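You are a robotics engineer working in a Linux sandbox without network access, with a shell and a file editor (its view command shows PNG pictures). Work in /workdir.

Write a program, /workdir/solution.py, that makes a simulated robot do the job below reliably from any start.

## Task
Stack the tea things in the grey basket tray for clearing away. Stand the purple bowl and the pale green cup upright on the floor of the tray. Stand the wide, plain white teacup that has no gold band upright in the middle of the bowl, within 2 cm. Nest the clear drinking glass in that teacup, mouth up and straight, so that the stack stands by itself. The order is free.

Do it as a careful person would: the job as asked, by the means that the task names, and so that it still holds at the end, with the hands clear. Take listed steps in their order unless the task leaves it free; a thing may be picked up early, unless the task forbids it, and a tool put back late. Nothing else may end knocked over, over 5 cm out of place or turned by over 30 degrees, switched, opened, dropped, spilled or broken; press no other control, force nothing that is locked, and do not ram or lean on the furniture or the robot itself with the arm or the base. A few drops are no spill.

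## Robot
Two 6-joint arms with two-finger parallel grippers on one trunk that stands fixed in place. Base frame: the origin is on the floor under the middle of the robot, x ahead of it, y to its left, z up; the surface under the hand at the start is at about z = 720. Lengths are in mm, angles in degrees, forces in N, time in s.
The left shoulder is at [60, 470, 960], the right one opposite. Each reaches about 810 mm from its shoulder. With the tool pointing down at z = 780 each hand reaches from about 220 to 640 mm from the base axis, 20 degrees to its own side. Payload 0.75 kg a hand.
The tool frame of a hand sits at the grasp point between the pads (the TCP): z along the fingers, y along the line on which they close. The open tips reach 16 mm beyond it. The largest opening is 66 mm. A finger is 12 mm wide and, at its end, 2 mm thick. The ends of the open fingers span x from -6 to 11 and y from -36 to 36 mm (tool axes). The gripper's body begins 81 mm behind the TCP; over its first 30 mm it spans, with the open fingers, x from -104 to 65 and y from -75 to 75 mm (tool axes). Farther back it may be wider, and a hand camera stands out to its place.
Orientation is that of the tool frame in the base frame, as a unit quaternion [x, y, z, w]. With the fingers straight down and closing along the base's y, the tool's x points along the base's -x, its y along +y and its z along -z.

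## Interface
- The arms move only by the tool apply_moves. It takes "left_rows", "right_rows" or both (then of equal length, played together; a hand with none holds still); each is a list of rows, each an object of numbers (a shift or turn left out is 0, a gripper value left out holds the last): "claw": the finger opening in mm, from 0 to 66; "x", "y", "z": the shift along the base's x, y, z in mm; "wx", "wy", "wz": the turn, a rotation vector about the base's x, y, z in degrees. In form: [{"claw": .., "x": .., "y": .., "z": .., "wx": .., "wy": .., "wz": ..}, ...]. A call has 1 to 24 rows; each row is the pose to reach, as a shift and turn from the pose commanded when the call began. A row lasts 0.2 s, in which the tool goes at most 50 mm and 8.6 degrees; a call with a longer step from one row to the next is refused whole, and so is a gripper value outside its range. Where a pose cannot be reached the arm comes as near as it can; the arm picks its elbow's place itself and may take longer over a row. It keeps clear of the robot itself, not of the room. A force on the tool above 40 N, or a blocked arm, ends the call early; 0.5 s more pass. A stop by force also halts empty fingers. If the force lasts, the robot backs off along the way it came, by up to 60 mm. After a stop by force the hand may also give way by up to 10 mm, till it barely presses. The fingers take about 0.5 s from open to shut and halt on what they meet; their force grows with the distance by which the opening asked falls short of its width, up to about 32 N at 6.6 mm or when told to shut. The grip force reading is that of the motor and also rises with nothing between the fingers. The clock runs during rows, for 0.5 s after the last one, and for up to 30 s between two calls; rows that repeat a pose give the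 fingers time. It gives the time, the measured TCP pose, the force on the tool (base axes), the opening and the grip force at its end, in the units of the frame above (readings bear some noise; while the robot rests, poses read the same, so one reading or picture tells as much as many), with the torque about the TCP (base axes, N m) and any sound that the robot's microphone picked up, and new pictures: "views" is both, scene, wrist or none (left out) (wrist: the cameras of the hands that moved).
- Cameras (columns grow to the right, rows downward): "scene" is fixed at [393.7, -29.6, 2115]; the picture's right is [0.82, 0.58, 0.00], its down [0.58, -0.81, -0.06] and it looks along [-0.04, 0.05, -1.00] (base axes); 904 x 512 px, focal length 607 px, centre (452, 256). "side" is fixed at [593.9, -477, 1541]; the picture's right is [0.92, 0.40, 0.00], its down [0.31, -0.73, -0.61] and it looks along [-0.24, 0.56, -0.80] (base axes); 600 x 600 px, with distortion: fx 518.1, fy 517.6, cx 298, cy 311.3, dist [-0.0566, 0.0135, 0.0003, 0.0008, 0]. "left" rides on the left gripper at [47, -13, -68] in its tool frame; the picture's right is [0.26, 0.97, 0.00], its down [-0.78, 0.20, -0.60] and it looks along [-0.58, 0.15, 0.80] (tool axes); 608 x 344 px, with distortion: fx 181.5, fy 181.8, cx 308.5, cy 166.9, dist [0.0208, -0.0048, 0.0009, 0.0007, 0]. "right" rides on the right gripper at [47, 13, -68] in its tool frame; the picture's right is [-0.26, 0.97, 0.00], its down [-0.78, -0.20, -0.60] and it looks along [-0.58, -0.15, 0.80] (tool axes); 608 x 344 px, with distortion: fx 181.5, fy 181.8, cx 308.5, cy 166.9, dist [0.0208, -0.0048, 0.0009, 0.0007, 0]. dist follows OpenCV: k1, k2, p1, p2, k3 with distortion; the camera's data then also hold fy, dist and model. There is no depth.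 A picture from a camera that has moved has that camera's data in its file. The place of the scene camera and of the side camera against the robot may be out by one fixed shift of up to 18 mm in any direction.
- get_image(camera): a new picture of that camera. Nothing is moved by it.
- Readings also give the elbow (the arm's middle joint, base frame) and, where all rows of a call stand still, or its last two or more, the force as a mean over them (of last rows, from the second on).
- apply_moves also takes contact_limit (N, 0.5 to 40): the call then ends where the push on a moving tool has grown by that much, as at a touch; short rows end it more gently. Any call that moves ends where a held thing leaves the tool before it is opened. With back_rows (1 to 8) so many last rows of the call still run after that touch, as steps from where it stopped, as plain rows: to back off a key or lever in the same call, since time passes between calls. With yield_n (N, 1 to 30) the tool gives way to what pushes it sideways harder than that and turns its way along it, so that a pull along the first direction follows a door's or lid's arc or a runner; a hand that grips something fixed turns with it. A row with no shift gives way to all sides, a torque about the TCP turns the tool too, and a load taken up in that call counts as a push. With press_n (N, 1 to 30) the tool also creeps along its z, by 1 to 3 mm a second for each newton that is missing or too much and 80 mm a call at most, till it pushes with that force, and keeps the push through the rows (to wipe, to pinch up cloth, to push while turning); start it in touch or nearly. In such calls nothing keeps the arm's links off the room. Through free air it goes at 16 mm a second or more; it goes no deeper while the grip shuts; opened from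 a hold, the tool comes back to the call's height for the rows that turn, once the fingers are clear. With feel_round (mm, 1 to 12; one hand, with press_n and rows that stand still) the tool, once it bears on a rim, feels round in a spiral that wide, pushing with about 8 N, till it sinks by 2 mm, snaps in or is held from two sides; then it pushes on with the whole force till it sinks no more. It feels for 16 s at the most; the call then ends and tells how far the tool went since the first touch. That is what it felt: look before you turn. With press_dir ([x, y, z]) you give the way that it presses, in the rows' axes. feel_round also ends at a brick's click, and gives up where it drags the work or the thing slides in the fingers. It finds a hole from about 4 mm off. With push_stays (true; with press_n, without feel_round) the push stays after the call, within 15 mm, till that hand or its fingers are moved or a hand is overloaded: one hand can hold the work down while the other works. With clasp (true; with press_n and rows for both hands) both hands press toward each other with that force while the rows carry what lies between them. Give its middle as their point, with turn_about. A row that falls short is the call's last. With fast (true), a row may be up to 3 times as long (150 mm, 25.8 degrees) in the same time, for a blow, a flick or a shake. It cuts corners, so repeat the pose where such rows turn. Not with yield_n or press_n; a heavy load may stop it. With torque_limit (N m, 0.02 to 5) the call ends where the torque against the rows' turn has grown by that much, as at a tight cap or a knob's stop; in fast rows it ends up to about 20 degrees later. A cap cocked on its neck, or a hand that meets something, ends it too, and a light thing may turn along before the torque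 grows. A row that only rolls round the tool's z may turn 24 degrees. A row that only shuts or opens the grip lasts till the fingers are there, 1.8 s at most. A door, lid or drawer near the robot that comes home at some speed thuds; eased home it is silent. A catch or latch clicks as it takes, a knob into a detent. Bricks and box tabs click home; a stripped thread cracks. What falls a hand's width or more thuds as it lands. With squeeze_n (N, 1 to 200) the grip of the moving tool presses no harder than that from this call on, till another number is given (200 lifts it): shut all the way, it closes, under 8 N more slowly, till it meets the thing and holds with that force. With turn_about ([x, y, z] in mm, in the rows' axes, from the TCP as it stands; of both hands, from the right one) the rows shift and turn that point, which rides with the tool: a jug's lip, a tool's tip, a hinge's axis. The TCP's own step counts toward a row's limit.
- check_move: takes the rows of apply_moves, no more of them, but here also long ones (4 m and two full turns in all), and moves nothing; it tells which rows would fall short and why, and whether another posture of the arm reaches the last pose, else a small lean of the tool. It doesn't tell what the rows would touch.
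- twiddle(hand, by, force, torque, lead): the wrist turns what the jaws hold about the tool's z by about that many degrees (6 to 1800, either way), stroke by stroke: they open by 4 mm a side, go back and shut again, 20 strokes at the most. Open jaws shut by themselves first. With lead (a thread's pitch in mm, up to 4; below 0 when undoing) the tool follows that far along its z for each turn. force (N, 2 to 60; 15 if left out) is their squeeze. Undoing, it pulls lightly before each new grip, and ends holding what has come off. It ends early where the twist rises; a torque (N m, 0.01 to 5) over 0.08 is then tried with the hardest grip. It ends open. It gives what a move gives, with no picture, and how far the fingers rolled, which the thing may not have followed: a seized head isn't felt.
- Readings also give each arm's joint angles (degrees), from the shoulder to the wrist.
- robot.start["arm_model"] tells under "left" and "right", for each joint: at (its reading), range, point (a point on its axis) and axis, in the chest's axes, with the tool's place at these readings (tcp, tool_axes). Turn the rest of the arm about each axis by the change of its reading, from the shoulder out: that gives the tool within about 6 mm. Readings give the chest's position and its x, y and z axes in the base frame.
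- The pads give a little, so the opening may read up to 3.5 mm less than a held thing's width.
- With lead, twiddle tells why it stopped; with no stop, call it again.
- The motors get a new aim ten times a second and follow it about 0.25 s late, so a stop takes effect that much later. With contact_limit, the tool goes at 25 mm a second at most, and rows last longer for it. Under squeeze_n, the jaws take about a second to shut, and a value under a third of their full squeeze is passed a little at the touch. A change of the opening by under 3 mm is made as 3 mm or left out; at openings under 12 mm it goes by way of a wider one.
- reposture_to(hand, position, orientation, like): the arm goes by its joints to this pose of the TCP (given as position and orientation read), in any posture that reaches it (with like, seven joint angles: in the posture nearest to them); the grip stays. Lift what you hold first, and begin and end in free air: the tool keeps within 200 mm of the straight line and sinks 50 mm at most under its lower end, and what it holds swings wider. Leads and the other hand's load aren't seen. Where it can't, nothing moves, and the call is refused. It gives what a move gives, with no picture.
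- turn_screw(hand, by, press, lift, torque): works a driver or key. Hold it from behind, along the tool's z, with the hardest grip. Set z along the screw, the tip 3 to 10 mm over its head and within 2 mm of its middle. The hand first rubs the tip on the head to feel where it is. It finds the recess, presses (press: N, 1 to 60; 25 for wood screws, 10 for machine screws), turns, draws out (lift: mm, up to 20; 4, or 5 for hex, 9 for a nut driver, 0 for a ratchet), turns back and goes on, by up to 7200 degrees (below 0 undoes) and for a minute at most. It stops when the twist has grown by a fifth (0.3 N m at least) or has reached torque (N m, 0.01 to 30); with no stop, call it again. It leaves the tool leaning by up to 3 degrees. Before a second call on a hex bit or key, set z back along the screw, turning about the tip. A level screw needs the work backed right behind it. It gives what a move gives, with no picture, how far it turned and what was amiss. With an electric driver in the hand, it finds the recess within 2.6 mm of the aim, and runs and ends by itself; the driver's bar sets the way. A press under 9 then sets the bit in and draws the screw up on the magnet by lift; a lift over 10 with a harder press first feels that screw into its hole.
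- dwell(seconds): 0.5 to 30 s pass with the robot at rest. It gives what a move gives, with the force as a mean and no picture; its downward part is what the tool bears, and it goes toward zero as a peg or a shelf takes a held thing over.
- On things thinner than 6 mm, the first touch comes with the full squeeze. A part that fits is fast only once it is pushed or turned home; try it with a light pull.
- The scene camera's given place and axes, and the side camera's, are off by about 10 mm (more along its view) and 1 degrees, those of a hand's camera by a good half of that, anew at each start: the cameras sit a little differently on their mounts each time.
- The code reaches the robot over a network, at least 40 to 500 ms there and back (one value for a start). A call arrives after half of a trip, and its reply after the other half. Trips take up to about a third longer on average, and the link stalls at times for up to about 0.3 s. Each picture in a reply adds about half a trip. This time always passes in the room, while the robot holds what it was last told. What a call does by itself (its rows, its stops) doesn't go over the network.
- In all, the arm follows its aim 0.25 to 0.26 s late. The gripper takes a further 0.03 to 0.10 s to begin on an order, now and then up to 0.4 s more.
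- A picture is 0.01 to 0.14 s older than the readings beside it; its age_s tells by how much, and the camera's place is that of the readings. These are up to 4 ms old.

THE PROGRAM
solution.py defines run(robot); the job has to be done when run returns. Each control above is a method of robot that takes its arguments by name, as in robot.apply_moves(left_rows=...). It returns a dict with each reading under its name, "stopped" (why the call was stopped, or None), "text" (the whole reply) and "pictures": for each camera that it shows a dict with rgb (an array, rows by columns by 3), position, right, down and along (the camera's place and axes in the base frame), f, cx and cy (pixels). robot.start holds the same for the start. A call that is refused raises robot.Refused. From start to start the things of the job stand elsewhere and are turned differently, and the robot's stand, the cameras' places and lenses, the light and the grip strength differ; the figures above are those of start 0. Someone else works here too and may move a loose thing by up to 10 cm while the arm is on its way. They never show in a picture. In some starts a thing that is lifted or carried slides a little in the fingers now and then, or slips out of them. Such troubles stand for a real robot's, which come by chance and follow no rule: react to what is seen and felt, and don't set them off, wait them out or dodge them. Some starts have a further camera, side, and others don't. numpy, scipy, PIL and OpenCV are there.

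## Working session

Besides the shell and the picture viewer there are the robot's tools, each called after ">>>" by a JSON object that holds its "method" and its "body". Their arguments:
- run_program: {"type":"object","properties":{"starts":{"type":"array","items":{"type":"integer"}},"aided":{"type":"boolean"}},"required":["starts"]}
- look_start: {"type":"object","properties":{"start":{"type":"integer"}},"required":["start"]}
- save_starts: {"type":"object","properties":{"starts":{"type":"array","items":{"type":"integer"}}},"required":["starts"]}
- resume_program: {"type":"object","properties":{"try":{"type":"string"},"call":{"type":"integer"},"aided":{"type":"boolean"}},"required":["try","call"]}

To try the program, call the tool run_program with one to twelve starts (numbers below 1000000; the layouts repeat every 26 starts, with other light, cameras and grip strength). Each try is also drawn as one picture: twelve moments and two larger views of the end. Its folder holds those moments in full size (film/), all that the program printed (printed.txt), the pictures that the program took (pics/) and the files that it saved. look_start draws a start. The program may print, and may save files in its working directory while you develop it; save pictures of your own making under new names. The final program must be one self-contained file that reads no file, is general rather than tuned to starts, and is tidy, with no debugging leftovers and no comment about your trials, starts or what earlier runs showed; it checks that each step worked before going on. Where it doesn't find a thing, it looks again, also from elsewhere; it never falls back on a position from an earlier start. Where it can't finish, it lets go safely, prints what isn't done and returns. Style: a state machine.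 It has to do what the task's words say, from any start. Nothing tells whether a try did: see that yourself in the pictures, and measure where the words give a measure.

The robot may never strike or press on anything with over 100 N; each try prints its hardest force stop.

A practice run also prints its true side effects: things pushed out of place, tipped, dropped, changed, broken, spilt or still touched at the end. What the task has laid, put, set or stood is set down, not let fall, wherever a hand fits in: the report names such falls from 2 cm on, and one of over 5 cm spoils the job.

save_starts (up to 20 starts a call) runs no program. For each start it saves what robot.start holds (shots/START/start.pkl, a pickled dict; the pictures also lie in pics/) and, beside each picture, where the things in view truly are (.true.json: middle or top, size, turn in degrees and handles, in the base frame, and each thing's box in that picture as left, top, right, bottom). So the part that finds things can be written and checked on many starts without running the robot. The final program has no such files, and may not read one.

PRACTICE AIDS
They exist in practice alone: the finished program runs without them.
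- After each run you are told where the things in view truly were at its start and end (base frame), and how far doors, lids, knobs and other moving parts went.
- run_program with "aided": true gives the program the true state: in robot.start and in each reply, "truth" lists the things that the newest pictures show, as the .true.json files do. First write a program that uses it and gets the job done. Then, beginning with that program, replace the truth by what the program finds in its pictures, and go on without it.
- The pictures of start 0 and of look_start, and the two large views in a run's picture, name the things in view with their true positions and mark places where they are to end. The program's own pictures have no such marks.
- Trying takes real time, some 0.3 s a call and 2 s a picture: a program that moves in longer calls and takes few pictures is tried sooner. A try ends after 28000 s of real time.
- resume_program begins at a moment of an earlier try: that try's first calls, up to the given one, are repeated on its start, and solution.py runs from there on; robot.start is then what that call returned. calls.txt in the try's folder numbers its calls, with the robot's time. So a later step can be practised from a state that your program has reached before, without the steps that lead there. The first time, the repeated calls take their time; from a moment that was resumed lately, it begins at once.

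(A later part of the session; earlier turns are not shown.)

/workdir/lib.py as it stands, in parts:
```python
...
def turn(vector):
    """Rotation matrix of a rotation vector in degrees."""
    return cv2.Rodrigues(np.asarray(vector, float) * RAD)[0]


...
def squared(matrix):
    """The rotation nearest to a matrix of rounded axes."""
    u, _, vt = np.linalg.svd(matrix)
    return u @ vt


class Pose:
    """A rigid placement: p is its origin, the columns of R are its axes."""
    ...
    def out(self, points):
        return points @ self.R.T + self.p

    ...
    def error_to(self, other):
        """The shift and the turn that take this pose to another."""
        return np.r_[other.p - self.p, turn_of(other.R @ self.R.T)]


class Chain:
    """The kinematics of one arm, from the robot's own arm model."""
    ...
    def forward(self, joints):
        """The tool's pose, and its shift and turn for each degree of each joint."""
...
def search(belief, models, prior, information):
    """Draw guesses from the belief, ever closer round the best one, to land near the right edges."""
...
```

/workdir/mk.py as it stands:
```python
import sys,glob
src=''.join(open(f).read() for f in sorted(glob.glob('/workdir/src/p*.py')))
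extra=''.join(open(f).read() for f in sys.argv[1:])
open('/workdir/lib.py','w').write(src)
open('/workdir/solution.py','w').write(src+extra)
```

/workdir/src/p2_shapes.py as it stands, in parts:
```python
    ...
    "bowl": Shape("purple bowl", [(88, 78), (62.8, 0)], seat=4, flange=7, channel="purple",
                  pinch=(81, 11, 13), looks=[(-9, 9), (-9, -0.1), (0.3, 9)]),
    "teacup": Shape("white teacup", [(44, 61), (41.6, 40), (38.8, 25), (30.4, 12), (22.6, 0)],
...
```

View /workdir/runs/011_start0/film.png

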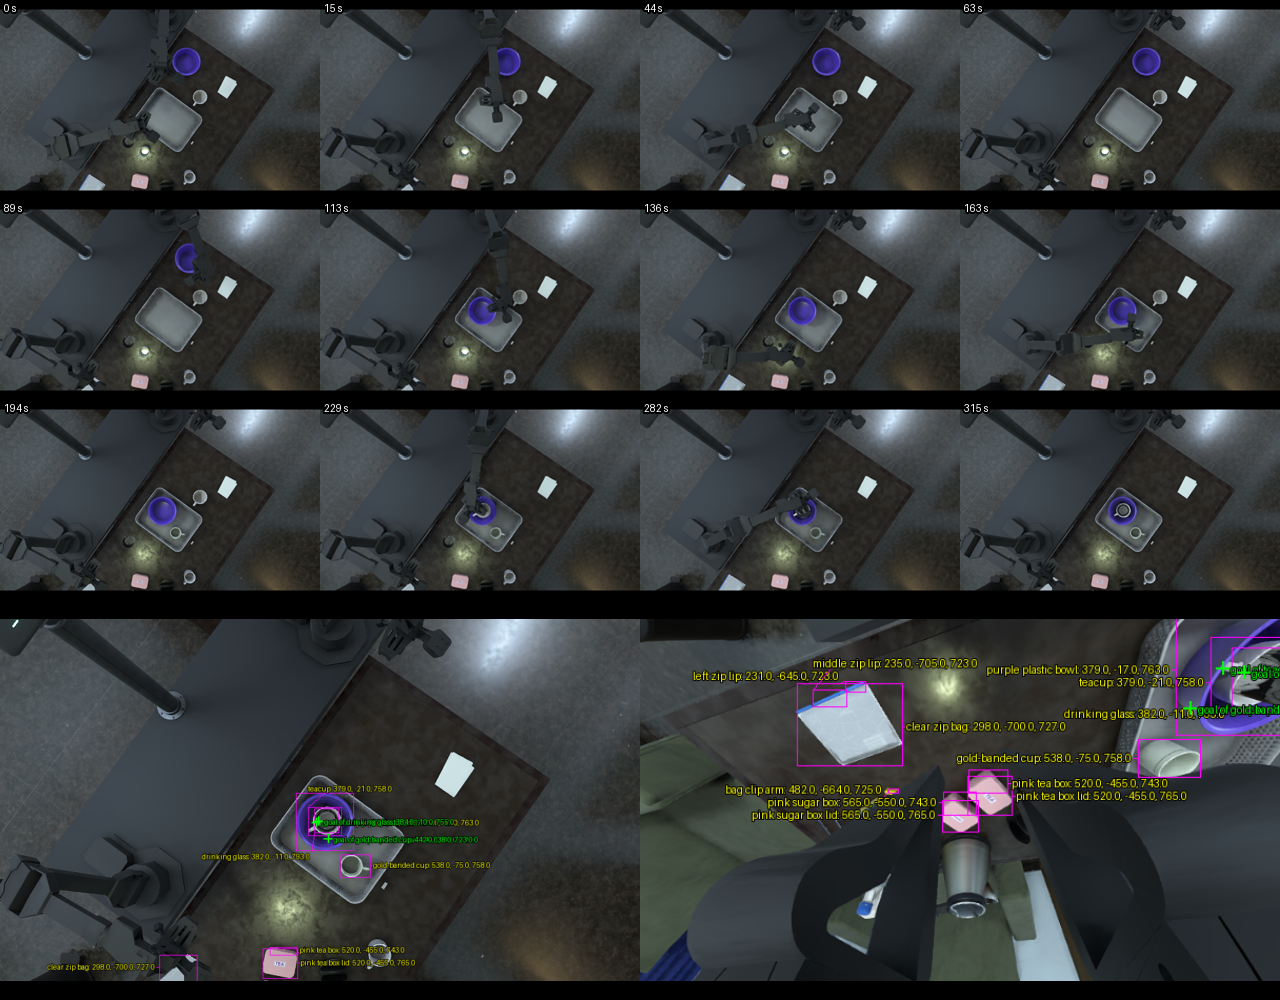

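```bash
cd /workdir && sed -i 's/pinch=(81, 11, 13)/pinch=(79, 11, 17)/' src/p2_shapes.py && python3 mk.py devtools.py && cat > st.py <<'EOF'
import sys,glob,re
for d in sorted(glob.glob('/workdir/runs/%s*'%sys.argv[1])):
    T=open(d+'/trace.txt').read().split('\n')
    print('#####',d.split('/')[-1],T[-2][:4])
    for l in T:
        if '!!' in l or re.search(r'locate \w+ \d+ False',l) or ('move' in l and not l.rstrip().endswith(tuple('0123456789'))): print('  ',l[:200])
    print('   printed:',open(d+'/printed.txt').read()[-400:].replace('\n',' | '))
EOF
```

```text
(no output)
```

>>> {"method": "run_program", "body": {"starts": [1,2,3,4,5,6], "aided": true}}

```text
start 1: the program ran to its end; ended at 267 s after 164 calls; force stops 0; side effects: none; picture: runs/012_start1/film.png
truly, at the start (base frame, mm): purple plastic bowl middle [329.0, 299.0, 760.0], turned 62.0 degrees; grey basket tray top [440.0, 0.0, 723.0], turned -90.0 degrees; gold-banded cup middle [435.0, -254.0, 755.0], turned -90.0 degrees; teacup middle [520.0, 228.0, 751.0], turned -90.0 degrees; purple tub top [329.0, 299.0, 724.0], turned 62.0 degrees; drinking glass middle [320.0, -240.0, 774.0], turned -90.0 degrees; teacup top [520.0, 240.0, 727.0], turned -90.0 degrees; grey basket tray middle [440.0, 0.0, 754.0], turned -90.0 degrees; small paper scrap middle [654.0, -23.0, 721.0], its own corners [[649.0, -12.0, 721.0], [649.0, -34.0, 721.0], [659.0, -34.0, 721.0], [659.0, -12.0, 720.0]], 100% lying open; pink tea box lid middle [520.0, -405.0, 765.0], turned 25.0 degrees; pink tea box middle [520.0, -405.0, 743.0], turned 25.0 degrees
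truly, at the end (base frame, mm): purple plastic bowl middle [378.0, 1.0, 763.0], turned 91.0 degrees; grey basket tray top [440.0, 0.0, 723.0], turned -90.0 degrees; gold-banded cup middle [435.0, -254.0, 755.0], turned -90.0 degrees; teacup middle [380.0, -8.0, 758.0], turned -118.0 degrees; purple tub top [378.0, 1.0, 727.0], turned 91.0 degrees; drinking glass middle [385.0, 2.0, 793.0], turned 19.0 degrees; teacup top [385.0, 2.0, 734.0], turned -118.0 degrees; left zip lip middle [231.0, -595.0, 723.0], turned -86.0 degrees; pink tea box lid middle [520.0, -405.0, 765.0], turned 25.0 degrees; clear zip bag middle [298.0, -650.0, 727.0]; middle zip lip middle [235.0, -655.0, 723.0], turned -86.0 degrees; pink tea box middle [520.0, -405.0, 743.0], turned 25.0 degrees; pink sugar box lid middle [565.0, -500.0, 765.0], turned 28.0 degrees; bag clip catch middle [505.0, -572.0, 725.0], turned to -0.0 degrees (shut 0.0, open 35.0); bag clip arm middle [482.0, -613.0, 725.0], turned to 0.0 degrees (shut 0.0, open 70.0); right zip lip middle [239.0, -714.0, 723.0], turned -86.0 degrees
truly, parts that move: bag clip catch turns from 0 (shut) to 35 (open) degrees: -0 at the start, -0 to -0 on the way, -0 at the end; bag clip arm turns from 0 (shut) to 70 (open) degrees: 0 at the start, 0 to 0 on the way, 0 at the end
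approach: no grip on the pale green cup will do
approach: no grip on the pale green cup will do
approach: no grip on the pale green cup will do
approach: no grip on the pale green cup will do
approach: no grip on the pale green cup will do
approach: no grip on the pale green cup will do
Not done: the pale green cup is not in its place.

start 2: the program ran to its end; ended at 308 s after 197 calls; force stops 0; side effects: none; picture: runs/012_start2/film.png
truly, at the start (base frame, mm): purple plastic bowl middle [325.0, 306.0, 760.0], turned -28.0 degrees; grey basket tray top [440.0, 0.0, 723.0], turned -90.0 degrees; gold-banded cup middle [435.0, -254.0, 755.0], turned -90.0 degrees; teacup middle [520.0, 228.0, 751.0], turned -90.0 degrees; purple tub top [325.0, 306.0, 724.0], turned -28.0 degrees; drinking glass middle [320.0, -240.0, 774.0], turned -90.0 degrees; teacup top [520.0, 240.0, 727.0], turned -90.0 degrees; grey basket tray middle [440.0, 0.0, 754.0], turned -90.0 degrees; small paper scrap middle [654.0, -23.0, 721.0], its own corners [[649.0, -12.0, 721.0], [649.0, -34.0, 721.0], [659.0, -34.0, 721.0], [659.0, -12.0, 720.0]], 100% lying open; pink tea box lid middle [520.0, -405.0, 765.0], turned 25.0 degrees
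truly, at the end (base frame, mm): purple plastic bowl middle [375.0, 2.0, 763.0], turned 3.0 degrees; grey basket tray top [440.0, 0.0, 723.0], turned -90.0 degrees; gold-banded cup middle [435.0, -254.0, 755.0], turned -90.0 degrees; teacup middle [372.0, -4.0, 758.0], turned -118.0 degrees; purple tub top [375.0, 2.0, 727.0], turned 3.0 degrees; drinking glass middle [377.0, 6.0, 793.0], turned 39.0 degrees; teacup top [377.0, 6.0, 734.0], turned -118.0 degrees; left zip lip middle [231.0, -595.0, 723.0], turned -86.0 degrees; pink tea box lid middle [520.0, -405.0, 765.0], turned 25.0 degrees; clear zip bag middle [298.0, -650.0, 727.0]; middle zip lip middle [235.0, -655.0, 723.0], turned -86.0 degrees; pink tea box middle [520.0, -405.0, 743.0], turned 25.0 degrees; pink sugar box lid middle [565.0, -500.0, 765.0], turned 28.0 degrees; bag clip catch middle [505.0, -572.0, 725.0], turned to -0.0 degrees (shut 0.0, open 35.0); bag clip arm middle [482.0, -614.0, 725.0], turned to 0.0 degrees (shut 0.0, open 70.0); right zip lip middle [239.0, -714.0, 723.0], turned -86.0 degrees
truly, parts that move: bag clip catch turns from 0 (shut) to 35 (open) degrees: -0 at the start, -0 to -0 on the way, -0 at the end; bag clip arm turns from 0 (shut) to 70 (open) degrees: 0 at the start, 0 to 0 on the way, 0 at the end
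approach: no grip on the pale green cup will do
approach: no grip on the pale green cup will do
approach: no grip on the pale green cup will do
approach: no grip on the pale green cup will do
approach: no grip on the pale green cup will do
approach: no grip on the pale green cup will do
approach: the white teacup is not where it was
approach: the drinking glass is not where it was
Not done: the pale green cup is not in its place.

start 3: the program ran to its end; ended at 347 s after 184 calls; force stops 0; side effects: none; picture: runs/012_start3/film.png
truly, at the start (base frame, mm): purple plastic bowl middle [340.0, 277.0, 760.0], turned -121.0 degrees; grey basket tray top [376.0, -15.0, 723.0], turned -94.0 degrees; gold-banded cup middle [435.0, -254.0, 755.0], turned -90.0 degrees; teacup middle [520.0, 228.0, 751.0], turned -90.0 degrees; purple tub top [340.0, 277.0, 724.0], turned -121.0 degrees; drinking glass middle [320.0, -240.0, 774.0], turned -90.0 degrees; teacup top [520.0, 240.0, 727.0], turned -90.0 degrees; grey basket tray middle [376.0, -15.0, 754.0], turned -94.0 degrees; pink tea box lid middle [520.0, -405.0, 765.0], turned 25.0 degrees; small paper scrap middle [654.0, -23.0, 721.0], its own corners [[649.0, -12.0, 721.0], [649.0, -34.0, 721.0], [659.0, -34.0, 721.0], [659.0, -12.0, 720.0]], 100% lying open; pink tea box middle [520.0, -405.0, 743.0], turned 25.0 degrees
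truly, at the end (base frame, mm): purple plastic bowl middle [317.0, -6.0, 763.0], turned -106.0 degrees; grey basket tray top [376.0, -15.0, 723.0], turned -94.0 degrees; gold-banded cup middle [462.0, -82.0, 758.0], turned -65.0 degrees; teacup middle [320.0, -23.0, 758.0], turned -127.0 degrees; purple tub top [317.0, -6.0, 727.0], turned -106.0 degrees; drinking glass middle [326.0, -8.0, 792.0], turned -135.0 degrees; teacup top [327.0, -14.0, 734.0], turned -127.0 degrees; left zip lip middle [231.0, -595.0, 723.0], turned -86.0 degrees; pink tea box lid middle [520.0, -405.0, 765.0], turned 25.0 degrees; clear zip bag middle [298.0, -650.0, 727.0]; middle zip lip middle [235.0, -655.0, 723.0], turned -86.0 degrees; pink tea box middle [520.0, -405.0, 743.0], turned 25.0 degrees; pink sugar box lid middle [565.0, -500.0, 765.0], turned 28.0 degrees; right zip lip middle [239.0, -714.0, 723.0], turned -86.0 degrees; bag clip arm middle [482.0, -614.0, 725.0], turned to 0.0 degrees (shut 0.0, open 70.0); yellow bag clip middle [483.0, -619.0, 725.0], turned 62.0 degrees
truly, parts that move: bag clip catch turns from 0 (shut) to 35 (open) degrees: -0 at the start, -0 to -0 on the way, -0 at the end; bag clip arm turns from 0 (shut) to 70 (open) degrees: 0 at the start, 0 to 0 on the way, 0 at the end
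approach: the purple bowl is not where it was

start 4: the program ran to its end; ended at 299 s after 169 calls; force stops 0; side effects: none; picture: runs/012_start4/film.png
truly, at the start (base frame, mm): purple plastic bowl middle [314.0, 345.0, 760.0], turned -143.0 degrees; grey basket tray top [413.0, -83.0, 723.0], turned 82.0 degrees; gold-banded cup middle [435.0, -304.0, 755.0], turned -90.0 degrees; teacup middle [520.0, 178.0, 751.0], turned -90.0 degrees; purple tub top [314.0, 345.0, 724.0], turned -143.0 degrees; drinking glass middle [320.0, -290.0, 774.0], turned -90.0 degrees; teacup top [520.0, 190.0, 727.0], turned -90.0 degrees; grey basket tray middle [413.0, -83.0, 754.0], turned 82.0 degrees; paper napkin middle [627.0, 353.0, 725.0], its own corners [[582.0, 407.0, 724.0], [599.0, 290.0, 725.0], [672.0, 300.0, 725.0], [656.0, 417.0, 725.0]], 100% lying open; paper napkin middle [630.0, 357.0, 724.0], its own corners [[587.0, 411.0, 724.0], [599.0, 294.0, 724.0], [673.0, 302.0, 724.0], [661.0, 419.0, 724.0]], 100% lying open; paper napkin middle [636.0, 349.0, 724.0], its own corners [[600.0, 408.0, 724.0], [599.0, 290.0, 724.0], [673.0, 290.0, 724.0], [673.0, 408.0, 724.0]], 100% lying open; small paper scrap middle [654.0, -73.0, 721.0], its own corners [[649.0, -62.0, 721.0], [649.0, -84.0, 721.0], [659.0, -84.0, 721.0], [659.0, -62.0, 720.0]], 100% lying open
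truly, at the end (base frame, mm): purple plastic bowl middle [355.0, -58.0, 763.0], turned -22.0 degrees; grey basket tray top [413.0, -83.0, 723.0], turned 82.0 degrees; gold-banded cup middle [490.0, -151.0, 758.0], turned -96.0 degrees; teacup middle [344.0, -61.0, 758.0], turned -148.0 degrees; purple tub top [355.0, -58.0, 727.0], turned -22.0 degrees; drinking glass middle [356.0, -55.0, 792.0], turned -29.0 degrees; teacup top [355.0, -55.0, 734.0], turned -148.0 degrees; pink tea box lid middle [520.0, -455.0, 765.0], turned 25.0 degrees; left zip lip middle [231.0, -645.0, 723.0], turned -86.0 degrees; pink tea box middle [520.0, -455.0, 743.0], turned 25.0 degrees; clear zip bag middle [298.0, -700.0, 727.0]; middle zip lip middle [235.0, -705.0, 723.0], turned -86.0 degrees; pink sugar box lid middle [565.0, -550.0, 765.0], turned 28.0 degrees
truly, parts that move: bag clip catch turns from 0 (shut) to 35 (open) degrees: -0 at the start, -0 to -0 on the way, -0 at the end; bag clip arm turns from 0 (shut) to 70 (open) degrees: 0 at the start, 0 to 0 on the way, 0 at the end

start 5: the program ran to its end; ended at 319 s after 170 calls; force stops 0; side effects: none; picture: runs/012_start5/film.png
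truly, at the start (base frame, mm): purple plastic bowl middle [324.0, 354.0, 760.0], turned 135.0 degrees; grey basket tray top [448.0, -22.0, 723.0], turned -79.0 degrees; gold-banded cup middle [435.0, -254.0, 755.0], turned -90.0 degrees; teacup middle [520.0, 228.0, 751.0], turned -90.0 degrees; purple tub top [324.0, 354.0, 724.0], turned 135.0 degrees; drinking glass middle [320.0, -240.0, 774.0], turned -90.0 degrees; teacup top [520.0, 240.0, 727.0], turned -90.0 degrees; grey basket tray middle [448.0, -22.0, 754.0], turned -79.0 degrees; small paper scrap middle [654.0, -23.0, 721.0], its own corners [[649.0, -12.0, 721.0], [649.0, -34.0, 721.0], [659.0, -34.0, 721.0], [659.0, -12.0, 720.0]], 100% lying open; paper napkin middle [627.0, 403.0, 725.0], its own corners [[582.0, 457.0, 724.0], [599.0, 340.0, 725.0], [672.0, 350.0, 725.0], [656.0, 467.0, 725.0]], 100% lying open; paper napkin middle [630.0, 407.0, 724.0], its own corners [[587.0, 461.0, 724.0], [599.0, 344.0, 724.0], [673.0, 352.0, 724.0], [661.0, 469.0, 724.0]], 100% lying open; paper napkin middle [636.0, 399.0, 724.0], its own corners [[600.0, 458.0, 724.0], [599.0, 340.0, 724.0], [673.0, 340.0, 724.0], [674.0, 458.0, 724.0]], 100% lying open; pink tea box lid middle [520.0, -405.0, 765.0], turned 25.0 degrees; pink tea box middle [520.0, -405.0, 743.0], turned 25.0 degrees
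truly, at the end (base frame, mm): purple plastic bowl middle [382.0, -14.0, 763.0], turned -165.0 degrees; grey basket tray top [448.0, -22.0, 723.0], turned -79.0 degrees; gold-banded cup middle [435.0, -254.0, 755.0], turned -90.0 degrees; teacup middle [384.0, -15.0, 758.0], turned -118.0 degrees; purple tub top [382.0, -14.0, 727.0], turned -165.0 degrees; drinking glass middle [389.0, -5.0, 793.0], turned 18.0 degrees; teacup top [389.0, -5.0, 734.0], turned -118.0 degrees; left zip lip middle [231.0, -595.0, 723.0], turned -86.0 degrees; pink tea box lid middle [520.0, -405.0, 765.0], turned 25.0 degrees; clear zip bag middle [298.0, -650.0, 727.0]; middle zip lip middle [235.0, -655.0, 723.0], turned -86.0 degrees; pink tea box middle [520.0, -405.0, 743.0], turned 25.0 degrees; pink sugar box lid middle [565.0, -500.0, 765.0], turned 28.0 degrees; bag clip catch middle [505.0, -572.0, 725.0], turned to -0.0 degrees (shut 0.0, open 35.0); bag clip arm middle [482.0, -614.0, 725.0], turned to 0.0 degrees (shut 0.0, open 70.0); right zip lip middle [239.0, -714.0, 723.0], turned -86.0 degrees
truly, parts that move: bag clip catch turns from 0 (shut) to 35 (open) degrees: -0 at the start, -0 to -0 on the way, -0 at the end; bag clip arm turns from 0 (shut) to 70 (open) degrees: 0 at the start, 0 to 0 on the way, 0 at the end
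approach: no grip on the pale green cup will do
approach: no grip on the pale green cup will do
approach: no grip on the pale green cup will do
approach: no grip on the pale green cup will do
approach: no grip on the pale green cup will do
approach: no grip on the pale green cup will do
Not done: the pale green cup is not in its place.

start 6: the program ran to its end; ended at 301 s after 167 calls; force stops 0; side effects: none; picture: runs/012_start6/film.png
truly, at the start (base frame, mm): purple plastic bowl middle [340.0, 282.0, 760.0], turned 152.0 degrees; grey basket tray top [467.0, -19.0, 723.0], turned -91.0 degrees; gold-banded cup middle [435.0, -254.0, 755.0], turned -90.0 degrees; teacup middle [520.0, 228.0, 751.0], turned -90.0 degrees; purple tub top [340.0, 282.0, 724.0], turned 152.0 degrees; drinking glass middle [320.0, -240.0, 774.0], turned -90.0 degrees; teacup top [520.0, 240.0, 727.0], turned -90.0 degrees; grey basket tray middle [467.0, -19.0, 754.0], turned -91.0 degrees; paper napkin middle [627.0, 404.0, 725.0], its own corners [[582.0, 457.0, 724.0], [599.0, 340.0, 725.0], [672.0, 350.0, 725.0], [656.0, 467.0, 725.0]], 100% lying open; paper napkin middle [630.0, 407.0, 724.0], its own corners [[587.0, 462.0, 724.0], [599.0, 344.0, 724.0], [673.0, 352.0, 724.0], [660.0, 469.0, 724.0]], 100% lying open; paper napkin middle [636.0, 399.0, 724.0], its own corners [[599.0, 458.0, 724.0], [599.0, 340.0, 724.0], [673.0, 340.0, 724.0], [673.0, 458.0, 724.0]], 100% lying open
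truly, at the end (base frame, mm): purple plastic bowl middle [403.0, -5.0, 763.0], turned -163.0 degrees; grey basket tray top [467.0, -19.0, 723.0], turned -91.0 degrees; gold-banded cup middle [435.0, -254.0, 755.0], turned -90.0 degrees; teacup middle [401.0, -7.0, 758.0], turned -118.0 degrees; purple tub top [403.0, -5.0, 727.0], turned -163.0 degrees; drinking glass middle [406.0, 3.0, 793.0], turned 166.0 degrees; teacup top [407.0, 3.0, 734.0], turned -118.0 degrees; left zip lip middle [231.0, -595.0, 723.0], turned -86.0 degrees; pink tea box lid middle [520.0, -405.0, 765.0], turned 25.0 degrees; clear zip bag middle [298.0, -650.0, 727.0]; middle zip lip middle [235.0, -655.0, 723.0], turned -86.0 degrees; pink tea box middle [520.0, -405.0, 743.0], turned 25.0 degrees; pink sugar box lid middle [565.0, -500.0, 765.0], turned 28.0 degrees; bag clip catch middle [505.0, -572.0, 725.0], turned to -0.0 degrees (shut 0.0, open 35.0); bag clip arm middle [482.0, -613.0, 725.0], turned to 0.0 degrees (shut 0.0, open 70.0); right zip lip middle [239.0, -714.0, 723.0], turned -86.0 degrees
truly, parts that move: bag clip catch turns from 0 (shut) to 35 (open) degrees: -0 at the start, -0 to -0 on the way, -0 at the end; bag clip arm turns from 0 (shut) to 70 (open) degrees: 0 at the start, 0 to 0 on the way, 0 at the end
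approach: no grip on the pale green cup will do
approach: no grip on the pale green cup will do
approach: no grip on the pale green cup will do
approach: no grip on the pale green cup will do
approach: no grip on the pale green cup will do
approach: no grip on the pale green cup will do
Not done: the pale green cup is not in its place.
```

```bash
cd /workdir && python3 st.py 012 | cut -c1-170 | grep -v "no grip" ; cat > e3.py <<'EOF'
import sys,pickle,glob,numpy as np
import lib as S
np.set_printoptions(precision=2,suppress=True,linewidth=200)
def data(d):
    L=pickle.load(open(d+'/log.pkl','rb')); st=L[0][2]
    chest=S.Pose(st["chest position"],S.squared(np.array(st["chest axes"]).T)); out=[]
    for h in S.HANDS:
        ch=S.Chain(st['arm_model'][h],chest); J=lambda r: np.array(r[h+'_joint angles'])[ch.used]
        cmd=ch.forward(J(st))[0]; qp=J(st); qc=qp.copy()
        for i,(n,kw,r) in enumerate(L):
            if n!='apply_moves' or h+'_rows' not in kw: continue
            row=kw[h+'_rows'][-1]; cmd=S.Pose(cmd.p+[row['x'],row['y'],row['z']],S.turn([row['wx'],row['wy'],row['wz']])@cmd.R)
            q=J(r); qcp=qc; qc=q.copy()
            for _ in range(8):
                t,m=ch.forward(qc); qc+=np.linalg.lstsq(m,t.error_to(cmd),rcond=1e-4)[0]
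            t,m=ch.forward(q)
            w=np.r_[np.array(r[h+'_wrist_force'])/1000,np.array(r[h+'_ft_torque'])*S.RAD]
            tau=m.T@w/S.RAD
            out.append((h,i,q,qc-q,tau,q-qp,r[h+'_grip_width'],qc-qcp)); qp=q
    return out
if __name__=='__main__':
    import matplotlib; matplotlib.use('Agg'); import matplotlib.pyplot as P
EOF
python3 -c "import matplotlib" ; python3 - <<'EOF'
import sys; sys.path.insert(0,'/workdir')
import glob,numpy as np
from e3 import data
for d in sorted(glob.glob('/workdir/runs/01[12]*')):
    D=data(d)
    for h in ('left','right'):
        X=[x for x in D if x[0]==h]; e=np.array([x[3] for x in X]); t=np.array([x[4] for x in X])
        s=''
        for j in range(6):
            k=np.polyfit(t[:,j],e[:,j],1); s+=' | %.2f %+.2f r%.2f t[%.1f %.1f]'%(k[0],k[1],np.std(e[:,j]-np.polyval(k,t[:,j])),*np.percentile(t[:,j],[3,97]))
        print(d[-6:],h[0],s)
EOF
```

```text
##### 012_start1 164 
##### 012_start2 197 
   100 !! TROUBLE approach the white teacup is not where it was
   154 !! TROUBLE approach the drinking glass is not where it was
##### 012_start3 184 
    31 !! TROUBLE approach the purple bowl is not where it was
   printed: approach: the purple bowl is not where it was | 
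##### 012_start4 169 
   printed: 
##### 012_start5 170 
##### 012_start6 167 
start0 l  | 0.08 +0.43 r0.30 t[-1.6 1.0] | -0.21 -0.32 r0.98 t[-3.3 5.1] | -0.08 -0.33 r0.90 t[-6.5 7.3] | -0.24 -0.97 r0.48 t[-0.5 0.4] | -0.01 -0.76 r0.88 t[-4.9 5.4] | 0.78 +0.85 r0.48 t[-0.1 0.1]
start0 r  | -0.02 +0.30 r0.31 t[-1.2 0.8] | -0.26 -0.25 r1.38 t[-2.6 4.5] | -0.08 +0.04 r1.28 t[-6.4 6.8] | -0.23 -0.63 r0.73 t[-0.2 0.3] | 0.02 -0.81 r1.24 t[-5.7 4.9] | -1.42 +0.41 r0.50 t[-0.1 0.1]
start1 l  | 0.09 +0.35 r0.21 t[-1.5 1.0] | -0.28 +0.04 r0.88 t[-2.8 4.9] | -0.09 -0.60 r0.81 t[-5.3 6.7] | -0.32 -0.72 r0.46 t[-0.6 0.4] | 0.01 -0.07 r0.61 t[-4.5 4.5] | -0.12 +0.58 r0.36 t[-0.1 0.1]
start1 r  | -0.02 +0.25 r0.41 t[-0.9 0.7] | -0.31 -0.10 r1.12 t[-2.9 4.6] | -0.06 +0.14 r0.74 t[-5.8 7.6] | -1.33 -0.53 r0.89 t[-0.3 0.3] | -0.02 -0.60 r0.52 t[-5.5 5.6] | 2.80 +0.21 r0.64 t[-0.1 0.1]
start2 l  | 0.02 +0.59 r0.28 t[-1.4 1.0] | -0.21 -0.09 r0.87 t[-3.3 4.9] | -0.08 -0.36 r1.00 t[-5.8 7.3] | 0.05 -1.01 r0.45 t[-0.3 0.4] | 0.01 -0.42 r0.70 t[-5.3 5.2] | -0.54 +0.88 r0.38 t[-0.1 0.1]
start2 r  | 0.08 +0.41 r0.45 t[-1.2 0.6] | -0.27 -0.39 r1.04 t[-3.7 4.4] | -0.07 +0.58 r0.96 t[-5.6 5.9] | -0.10 -0.81 r0.85 t[-0.2 0.2] | -0.02 -1.40 r1.05 t[-4.9 3.4] | -3.72 +0.50 r0.77 t[-0.1 0.1]
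start3 l  | -0.01 +0.37 r0.23 t[-1.2 1.4] | -0.27 -0.26 r0.90 t[-2.7 4.5] | -0.09 -0.35 r0.71 t[-6.3 6.7] | -0.02 -0.99 r0.51 t[-0.4 0.4] | -0.01 -0.42 r0.69 t[-5.4 4.7] | -1.35 +0.78 r0.56 t[-0.1 0.1]
start3 r  | 0.07 +0.53 r0.25 t[-1.2 0.5] | -0.16 -0.26 r1.13 t[-2.9 4.4] | -0.10 +0.45 r0.82 t[-6.0 7.6] | 0.99 -1.25 r0.48 t[-0.3 0.4] | 0.04 -1.41 r1.03 t[-5.6 5.4] | 1.15 +0.87 r0.62 t[-0.0 0.1]
start4 l  | -2.63 -5.20 r4.22 t[-0.9 0.6] | -8.81 +4.23 r97.75 t[-2.9 4.9] | 9.34 +0.05 r197.23 t[-4.5 7.1] | 0.28 -118.93 r716.08 t[-0.2 0.4] | -3.63 -4.28 r99.02 t[-3.1 4.9] | -3516.92 +224.42 r704.01 t[-0.1 0.1]
start4 r  | -0.04 +0.13 r0.35 t[-0.7 0.7] | -0.22 +0.28 r0.89 t[-3.6 4.3] | -0.11 -0.96 r0.89 t[-5.8 7.0] | -0.17 -0.35 r0.68 t[-0.3 0.5] | 0.07 +0.25 r0.68 t[-3.4 4.7] | 0.46 +0.16 r0.64 t[-0.1 0.1]
start5 l  | 0.08 +0.42 r0.24 t[-1.1 0.7] | -0.22 -0.34 r0.96 t[-3.3 4.9] | -0.09 -0.12 r0.69 t[-6.3 7.5] | -0.40 -0.76 r0.50 t[-0.5 0.4] | 0.03 -0.34 r0.60 t[-5.3 4.8] | 0.10 +0.55 r0.49 t[-0.1 0.1]
start5 r  | 0.14 +0.18 r0.41 t[-0.8 0.5] | -0.31 -0.03 r1.06 t[-2.6 4.1] | -0.05 +0.23 r0.73 t[-5.9 6.6] | -1.35 -0.56 r1.00 t[-0.2 0.4] | -0.03 -0.72 r0.57 t[-5.3 4.6] | 3.09 +0.28 r0.77 t[-0.1 0.1]
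start6 l  | -0.06 +0.32 r0.25 t[-1.0 1.3] | -0.25 -0.11 r0.80 t[-3.2 5.4] | -0.10 -0.31 r0.75 t[-5.0 7.0] | -0.17 -0.78 r0.47 t[-0.6 0.5] | 0.03 -0.06 r0.64 t[-3.7 4.9] | -0.54 +0.48 r0.41 t[-0.1 0.1]
start6 r  | 0.05 +0.43 r0.37 t[-1.4 0.6] | -0.19 +0.04 r1.12 t[-2.3 5.0] | -0.14 -0.73 r1.38 t[-4.9 7.2] | 0.20 -0.53 r0.54 t[-0.4 0.3] | 0.03 -0.34 r1.52 t[-5.1 4.9] | -0.26 +0.49 r0.45 t[-0.1 0.1]Traceback (most recent call last):
  File "<string>", line 1, in <module>
    import matplotlib
ModuleNotFoundError: No module named 'matplotlib'
```

```bash
cd /workdir && python3 - <<'EOF'
import sys; sys.path.insert(0,'/workdir')
import glob,numpy as np
from e3 import data
np.set_printoptions(precision=1,suppress=True,linewidth=200,floatmode='fixed',sign=' ',formatter={'float':lambda x:'%5.1f'%x})
D=data(glob.glob('/workdir/runs/011*')[0])
for h,i,q,e,t,dq,w,dc in D:
    if h=='right' and (i>60): print(i,'q',q[1:3],'dq',dq[:5],'dc',dc[:5],'e',e,'tau',t[:3])
EOF
```

```text
64 q [ 19.2  91.7] dq [ 23.9  47.2 -25.7  -2.0 -18.7] dc [ 24.1  49.2 -28.7  -1.6 -17.3] e [  0.6   1.3  -1.4  -0.6   0.3   0.7] tau [ -0.5   1.1   4.6]
66 q [ 25.5  95.3] dq [  0.9   6.3   3.6  -0.3 -10.9] dc [  0.8   6.0   5.1  -0.3 -11.7] e [  0.4   1.0   0.1  -0.6  -0.4   0.8] tau [ -0.4  -2.5  -1.8]
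67 q [ 25.4  97.1] dq [  0.0  -0.1   1.8   0.1  -1.0] dc [ -0.1  -2.1   1.7   0.1  -0.9] e [  0.3  -1.0  -0.0  -0.6  -0.4   0.8] tau [  0.4   0.4  -3.6]
68 q [ 24.1  97.2] dq [  0.0  -1.3   0.1  -0.2  -0.1] dc [ -0.1  -1.2  -0.2  -0.0   0.1] e [  0.2  -0.9  -0.3  -0.4  -0.2   0.5] tau [  0.1   0.9  -3.8]
70 q [ 27.1  98.7] dq [ -0.1   3.0   1.5   0.0  -4.7] dc [ -0.2   5.3   1.4   0.1  -4.7] e [  0.1   1.4  -0.4  -0.3  -0.2   0.4] tau [  0.3  -2.2  -1.7]
72 q [ 31.6 100.3] dq [ -0.1   4.5   1.6   0.4  -5.7] dc [ -0.2   4.8   1.0   0.1  -5.6] e [  0.0   1.7  -1.0  -0.6  -0.1   0.7] tau [  0.6  -2.5  -1.8]
74 q [ 31.8 100.3] dq [ -0.3   0.2   0.0   0.0  -0.6] dc [ -0.2   0.3  -0.6  -0.2   0.0] e [  0.1   1.8  -1.6  -0.8   0.5   0.9] tau [  0.7  -0.9   1.5]
75 q [ 31.9 100.2] dq [  0.1   0.1  -0.1  -0.5   0.1] dc [ -0.0   0.0  -0.0   0.0   0.0] e [  0.0   1.7  -1.5  -0.3   0.4   0.6] tau [ -0.6  -0.6   3.4]
76 q [ 29.8  99.0] dq [ -0.1  -2.1  -1.2   0.3   3.8] dc [  0.0  -5.1  -0.6   0.1   3.5] e [  0.1  -1.3  -0.9  -0.5   0.1   0.4] tau [  0.6   4.4   2.3]
78 q [ 20.1  91.9] dq [  0.2  -9.7  -7.1  -0.5  17.2] dc [  0.4  -9.5  -7.5  -0.5  17.5] e [  0.4  -1.1  -1.3  -0.5   0.5   0.4] tau [ -0.5   4.2   2.2]
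79 q [ 31.2  73.7] dq [  7.5  11.1 -18.2   1.3   5.9] dc [  8.0  12.7 -17.4   0.4   4.9] e [  0.8   0.5  -0.5  -1.4  -0.5   0.7] tau [ -0.3   2.2   6.2]
80 q [ 55.6  30.7] dq [  3.0  24.4 -43.0   1.0  19.8] dc [  2.7  21.2 -37.2   1.4  15.8] e [  0.6  -2.7   5.2  -1.0  -4.5   0.2] tau [  0.4   4.4   6.8]
82 q [ 51.0  51.7] dq [  1.0  -4.6  21.0  -1.6 -19.4] dc [  0.9  -5.4  18.0  -1.8 -18.1] e [  0.5  -3.5   2.2  -1.2  -3.2   0.9] tau [  0.1  -0.6  -6.3]
83 q [ 49.0  51.8] dq [  0.0  -2.0   0.1   0.0  -0.2] dc [ -0.1  -2.1  -0.4  -0.1   0.0] e [  0.4  -3.6   1.8  -1.3  -3.0   0.7] tau [  0.0   3.4   0.1]
84 q [ 48.6  51.4] dq [  0.0  -0.4  -0.4   0.0  -0.1] dc [ -0.1  -0.2  -0.3  -0.0   0.2] e [  0.3  -3.5   1.9  -1.3  -2.7   0.6] tau [  0.3  -0.4  -5.9]
86 q [ 50.6  55.1] dq [  0.0   2.0   3.7  -0.2  -5.4] dc [ -0.1   5.0   3.4   0.2  -5.3] e [  0.2  -0.5   1.6  -0.9  -2.6   0.5] tau [ -0.2  -2.8  -1.7]
87 q [ 51.3  55.1] dq [ -0.1   0.7   0.0   0.4  -0.1] dc [ -0.1   1.0  -0.9   0.4   0.4] e [  0.1  -0.2   0.6  -0.9  -2.1   0.6] tau [  0.7   0.3   2.7]
88 q [ 52.0  53.8] dq [ -0.1   0.7  -1.3   0.0   0.6] dc [ -0.0   0.3  -1.0  -0.0   0.6] e [  0.2  -0.6   0.9  -0.9  -2.1   0.7] tau [  0.5   3.3   6.9]
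90 q [ 53.7  54.6] dq [  0.0   1.7   0.8   0.0  -2.4] dc [  0.1   1.6   1.7  -0.2  -3.3] e [  0.3  -0.7   1.8  -1.0  -3.0   0.9] tau [  0.1  -2.1  -1.6]
92 q [ 54.3  55.7] dq [  0.0   0.6   1.1   0.0  -2.5] dc [  0.0   1.5   1.3  -0.1  -2.8] e [  0.3   0.2   2.0  -1.1  -3.3   0.7] tau [  0.2  -8.9  -6.9]
93 q [ 54.3  55.6] dq [  0.0   0.0  -0.1  -0.1   0.3] dc [ -0.0   0.0   0.0   0.0  -0.0] e [  0.3   0.2   2.1  -1.0  -3.6   0.6] tau [ -0.5   2.3   3.8]
94 q [ 50.3  56.3] dq [ -0.1  -4.0   0.7   0.1   3.4] dc [  0.1  -7.0  -0.2   0.0   4.7] e [  0.5  -2.8   1.2  -1.1  -2.3   0.8] tau [  0.4   0.6  -3.7]
96 q [ 47.4  52.6] dq [  0.0  -2.9  -3.7   0.1   7.1] dc [  0.0  -3.0  -4.2   0.1   7.1] e [  0.5  -2.8   0.7  -1.1  -2.2   0.6] tau [  0.2   4.5   2.1]
98 q [ 46.9  49.0] dq [  0.0  -0.5  -3.6   0.0   4.1] dc [  0.0  -0.8  -2.9   0.0   3.8] e [  0.5  -3.2   1.4  -1.1  -2.6   0.5] tau [ -0.3   4.2   1.9]
99 q [  4.1 100.3] dq [ -6.9 -42.8  51.3  -3.1  -7.7] dc [ -7.1 -41.0  51.0  -3.5  -6.6] e [  0.3  -1.4   1.2  -1.4  -1.5   0.9] tau [  0.8   0.0  -4.6]
100 q [-27.3 116.1] dq [-25.0 -31.4  15.8   1.4  18.4] dc [-24.7 -30.4  15.8   2.0  19.3] e [  0.5  -0.4   1.2  -0.8  -0.6   1.1] tau [  0.5  -0.0  -3.1]
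138 q [  8.0 107.4] dq [ 25.4  35.3  -8.7   2.0 -19.4] dc [ 24.9  37.0 -10.5   3.5 -19.4] e [  0.0   1.3  -0.7   0.7  -0.7  -0.3] tau [ -0.1   0.3   3.6]
140 q [ 12.3 109.8] dq [  0.3   4.3   2.4   0.0  -8.6] dc [  0.5   4.5   2.7  -0.1  -8.1] e [  0.2   1.4  -0.3   0.5  -0.2  -0.3] tau [ -0.1  -1.9  -1.5]
141 q [ 12.3 110.2] dq [  0.5   0.0   0.4  -0.4   0.4] dc [  0.2  -1.9   0.6  -0.2   0.3] e [ -0.1  -0.5  -0.1   0.8  -0.2  -0.4] tau [ -0.2   0.0  -4.2]
142 q [ 11.3 110.2] dq [  0.0  -1.0   0.0   0.0   0.4] dc [ -0.3  -1.3   0.2   0.2  -0.0] e [ -0.4  -0.7   0.1   1.0  -0.7  -0.6] tau [  0.1   1.2  -1.5]
144 q [ 13.5 113.5] dq [ -0.3   2.2   3.3   0.4  -6.3] dc [ -0.4   4.6   3.0   0.3  -6.2] e [ -0.4   1.7  -0.2   0.9  -0.6  -1.0] tau [  0.0  -1.5  -1.3]
146 q [ 18.3 115.8] dq [ -0.1   4.8   2.3   0.0  -6.8] dc [  0.0   4.7   2.1  -0.2  -6.5] e [ -0.3   1.6  -0.4   0.7  -0.3  -0.7] tau [  0.3  -2.0  -1.7]
148 q [ 18.4 115.8] dq [  0.0   0.1   0.0   0.0   0.0] dc [  0.0   0.0  -0.0   0.0  -0.0] e [ -0.3   1.5  -0.4   0.7  -0.3  -0.6] tau [  0.4  -2.2  -1.1]
149 q [ 15.5 115.4] dq [ -0.2  -2.9  -0.4   0.0   3.9] dc [ -0.0  -5.0  -1.0  -0.0   4.3] e [ -0.1  -0.6  -1.0   0.7   0.1  -0.4] tau [  0.6   3.5   1.7]
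151 q [  7.0 109.6] dq [  0.9  -8.5  -5.8  -1.1  13.9] dc [  1.1  -9.1  -5.1  -1.4  13.3] e [  0.0  -1.2  -0.3   0.4  -0.5  -0.4] tau [ -0.4   3.1   1.4]
152 q [ 24.1  84.3] dq [ 16.4  17.1 -25.3  -1.8   5.9] dc [ 16.8  19.4 -26.2  -2.5   6.8] e [  0.4   1.1  -1.2  -0.3   0.5   0.1] tau [ -0.9   1.8   5.3]
153 q [ 44.4  50.2] dq [  7.2  20.3 -34.1   0.4  11.0] dc [  7.3  19.9 -34.3  -0.1  10.7] e [  0.5   0.7  -1.4  -0.9   0.2   0.2] tau [ -1.0   3.8   7.2]
155 q [ 50.3  45.0] dq [  1.1   5.9  -5.2  -2.7   4.1] dc [  1.2   6.1  -5.7  -3.1   4.4] e [  0.6   1.0  -1.9  -1.2   0.5   0.5] tau [ -0.8   3.3   5.8]
156 q [ 50.8  44.1] dq [  0.1   0.5  -0.9  -0.2   0.6] dc [  0.1  -2.5   0.4  -0.5  -0.2] e [  0.6  -2.0  -0.6  -1.5  -0.3   0.7] tau [ -0.3   3.3   0.7]
157 q [ 48.8  44.5] dq [  0.1  -2.0   0.4  -0.4  -0.3] dc [  0.0  -2.6   0.8  -0.3  -0.5] e [  0.5  -2.6  -0.2  -1.3  -0.5   0.7] tau [ -0.1   4.5   1.2]
159 q [ 45.0  56.9] dq [ -0.3  -3.8  12.4   1.1 -12.7] dc [ -0.5  -3.3  11.8   1.2 -12.5] e [  0.3  -2.1  -0.8  -1.2  -0.3   0.7] tau [  1.0  -0.3  -6.2]
160 q [ 44.9  57.2] dq [ -0.2  -0.1   0.3   0.0  -0.5] dc [ -0.2   2.2  -0.8   0.2   0.3] e [  0.3   0.3  -1.9  -1.1   0.6   0.3] tau [  0.2   2.2   3.2]
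162 q [ 45.3  59.1] dq [  0.0   0.4   1.9  -0.6  -4.4] dc [  0.2   0.6   3.5  -0.8  -5.2] e [  0.4   0.4  -0.3  -1.3  -0.3   0.7] tau [  0.1  -2.3  -1.8]
163 q [ 45.3  60.8] dq [  0.0   0.0   1.7   0.0  -0.9] dc [  0.2   0.4   1.2  -0.2  -0.6] e [  0.7   0.8  -0.8  -1.5  -0.0   0.9] tau [ -0.3  -2.1  -1.7]
165 q [ 46.4  61.1] dq [  0.4   1.1   0.3  -0.4  -1.5] dc [  0.2   1.6   0.6  -0.3  -2.0] e [  0.5   1.3  -0.6  -1.4  -0.5   0.6] tau [ -0.4  -1.1   3.4]
166 q [ 46.4  61.1] dq [  0.0   0.0   0.0  -0.1   0.0] dc [ -0.0   0.0  -0.0  -0.0   0.0] e [  0.5   1.3  -0.6  -1.3  -0.5   0.6] tau [ -0.2  -0.0  -0.0]
167 q [ 44.2  57.8] dq [  0.4  -2.2  -3.3   0.0   6.3] dc [  0.5  -5.6  -2.8   0.2   6.0] e [  0.5  -2.1  -0.0  -1.1  -0.8   0.8] tau [ -0.7   3.7   1.4]
169 q [ 42.3  51.8] dq [  0.0  -1.9  -6.0   0.2   7.7] dc [  0.0  -1.6  -6.6   0.2   8.2] e [  0.5  -1.9  -0.6  -1.1  -0.4   0.7] tau [ -0.0   3.7   1.7]
171 q [ -1.6 104.8] dq [-12.9 -43.9  53.0   1.0  -9.9] dc [-13.0 -42.9  54.2   1.2 -10.0] e [  0.4  -0.9   0.6  -0.9  -0.5   1.1] tau [  0.7   0.6  -3.5]
172 q [-29.7 118.2] dq [-41.0 -28.1  13.4   4.4  15.2] dc [-40.5 -27.8  13.6   4.4  15.0] e [  0.9  -0.6   0.7  -0.9  -0.7   1.0] tau [  0.2   0.7  -1.3]
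```

```bash
cd /workdir && cat > e4.py <<'EOF'
import sys,pickle,glob,numpy as np
import lib as S
from scipy.optimize import least_squares
np.set_printoptions(precision=2,suppress=True,linewidth=200)
def prep(d,h,upto=999):
    L=pickle.load(open(d+'/log.pkl','rb')); st=L[0][2]
    chest=S.Pose(st["chest position"],S.squared(np.array(st["chest axes"]).T))
    ch=S.Chain(st['arm_model'][h],chest); J=lambda r: np.array(r[h+'_joint angles'])[ch.used]
    cmd=ch.forward(J(st))[0]; qc=J(st); calls=[]
    for i,(n,kw,r) in enumerate(L):
        if n!='apply_moves' or h+'_rows' not in kw: continue
        Q=[];M=[]
        for row in kw[h+'_rows']:
            c=S.Pose(cmd.p+[row['x'],row['y'],row['z']],S.turn([row['wx'],row['wy'],row['wz']])@cmd.R)
            for _ in range(3):
                t,m=ch.forward(qc); qc=qc+np.clip(np.linalg.lstsq(m,t.error_to(c),rcond=1e-4)[0],-15,15)
            T=np.eye(6); T[3:,3:]=c.R
            Q.append(qc); M.append(np.linalg.inv(m)@T)
        cmd=c; Q=np.array(Q)
        if Q[:,2].min()<30: break
        t,m=ch.forward(J(r))
        calls.append((i,Q,np.array(M),J(r),m,r[h+'_grip_width']<9))
    return J(st),calls
def resid(x,q0,calls,full=False):
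    off=x[:6]; f=x[6:12]; out=[]; q=q0.copy()
    for i,Q,M,qe,m,load in calls:
        g=-m[2]/10   # gravity lever
        ff=f.copy(); ff[1]+=x[12]*(abs(g[1])-0.8)
        sag=np.zeros(6); sag[1]=x[13]*g[1]; sag[2]=x[14]*g[2]; sag[1:3]+=x[15]*g[1:3]*load
        for c in Q+M@off+sag: q=np.clip(q,c-ff,c+ff)
        out.append((m@(q-qe))[:3] if full else q-qe); q=qe
    return np.array(out) if full else np.concatenate(out+[x[:6]*0.02])
if __name__=='__main__':
  for d in sorted(glob.glob('/workdir/runs/01[12]*')):
    for h in S.HANDS:
        q0,calls=prep(d,h)
        if len(calls)<15: continue
        r=least_squares(resid,np.r_[np.zeros(6),.3,1.3,.6,.4,.4,.3,0,0,0,0],args=(q0,calls),loss='soft_l1',f_scale=.3,diff_step=None,max_nfev=30)
        print(d[-6:],h[0],len(calls),'off',r.x[:6],'f',r.x[6:12],r.x[12:],'rms',resid(r.x,q0,calls,True).std(0))
EOF
python3 e4.py; python3 -c "
import pickle,glob
L=pickle.load(open(glob.glob('/workdir/runs/011*')[0]+'/log.pkl','rb')); print(L[80][2]['text']); print(L[80][2].keys())"
```

```text
start0 r 57 off [ 0.9  -0.51  8.41 -0.93 -0.76  0.11] f [0.2  1.16 0.5  0.12 0.27 0.16] [1.25 1.38 0.99 0.35] rms [1.19 0.87 1.88]
start1 l 68 off [-1.05  0.19  5.87  0.63 -0.75  0.02] f [0.15 1.19 0.42 0.2  0.26 0.17] [1.08 1.65 0.6  0.19] rms [0.78 0.58 1.18]
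start1 r 28 off [ 0.64  0.55  3.4  -0.76 -0.17  0.09] f [0.21 1.21 0.41 0.56 0.   0.2 ] [1.21 0.57 0.11 0.46] rms [1.25 1.25 3.6 ]
start2 r 40 off [ 0.08  0.42 11.45 -1.17 -0.78  0.08] f [0.15 1.08 0.41 0.06 0.16 0.17] [1.08 1.72 0.62 0.32] rms [0.69 0.73 1.11]
start3 r 51 off [-0.18  0.45  9.89 -1.07 -0.9   0.  ] f [0.18 1.18 0.43 0.13 0.15 0.19] [1.05 1.81 0.67 0.16] rms [0.59 0.68 1.19]
start4 r 52 off [-0.82 -0.06  8.08 -0.96 -0.67 -0.02] f [0.16 1.05 0.42 0.14 0.27 0.16] [1.28 1.77 0.33 0.18] rms [0.96 0.82 1.97]
start5 l 70 off [ 0.64 -0.26  7.09  0.61 -0.86 -0.05] f [0.17 1.11 0.45 0.14 0.17 0.15] [1.24 1.58 0.67 0.23] rms [0.77 0.69 1.3 ]
start5 r 32 off [-0.37  1.32 11.37 -1.16 -0.87 -0.02] f [0.22 1.14 0.31 0.16 0.13 0.2 ] [1.31 1.74 0.42 0.25] rms [0.59 0.74 2.14]
start6 l 67 off [ 0.22 -0.62  6.4   0.68 -0.95  0.01] f [0.21 1.09 0.45 0.09 0.25 0.14] [1.05 1.63 0.66 0.17] rms [0.75 0.7  1.29]
start6 r 32 off [ 0.04 -1.05  8.15 -1.03 -0.65  0.07] f [0.12 1.16 0.48 0.14 0.28 0.18] [1.16 1.62 0.83 0.28] rms [0.65 0.66 1.78]
t: 160.7
left_position: [279.7, 451.3, 1059.5]
left_orientation: [0.036, 0.999, 0.018, 0.036]
left_wrist_force: [3.8, -1.2, 0.7]
left_ft_torque: [-0.01, 0.08, 0.04]
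left_grip_width: 31.6
left_grasp_force: 0.0
left_joint angles: [7.1, -29.0, 0.0, 117.6, -2.4, 87.5, 2.9]
left_elbow: [-32.9, 480.8, 1251.1]
right_position: [497.3, -95.2, 899.4]
right_orientation: [0.867, -0.499, -0.008, 0.01]
right_wrist_force: [-24.2, -19.7, -5.0]
right_ft_torque: [0.12, -0.3, -0.04]
right_grip_width: 3.6
right_grasp_force: 32.2
right_joint angles: [40.4, 55.6, 0.0, 30.7, 0.4, 95.0, -79.8]
right_elbow: [274.0, -288.1, 1079.8]
right joints allow a turn about the tool's z of: [250.0, -90.0]
chest position: [-0.1, 0.1, 959.9]
chest axes: [[1.0, 0.0, 0.0], [0.0, 1.0, 0.0], [0.0, 0.0, 1.0]]
dict_keys(['stopped', 'text', 't', 'left_position', 'left_orientation', 'left_wrist_force', 'left_ft_torque', 'left_grip_width', 'left_grasp_force', 'left_joint angles', 'left_elbow', 'right_position', 'right_orientation', 'right_wrist_force', 'right_ft_torque', 'right_grip_width', 'right_grasp_force', 'right_joint angles', 'right_elbow', "right joints allow a turn about the tool's z of", 'chest position', 'chest axes', 'truth', 'pictures'])
```

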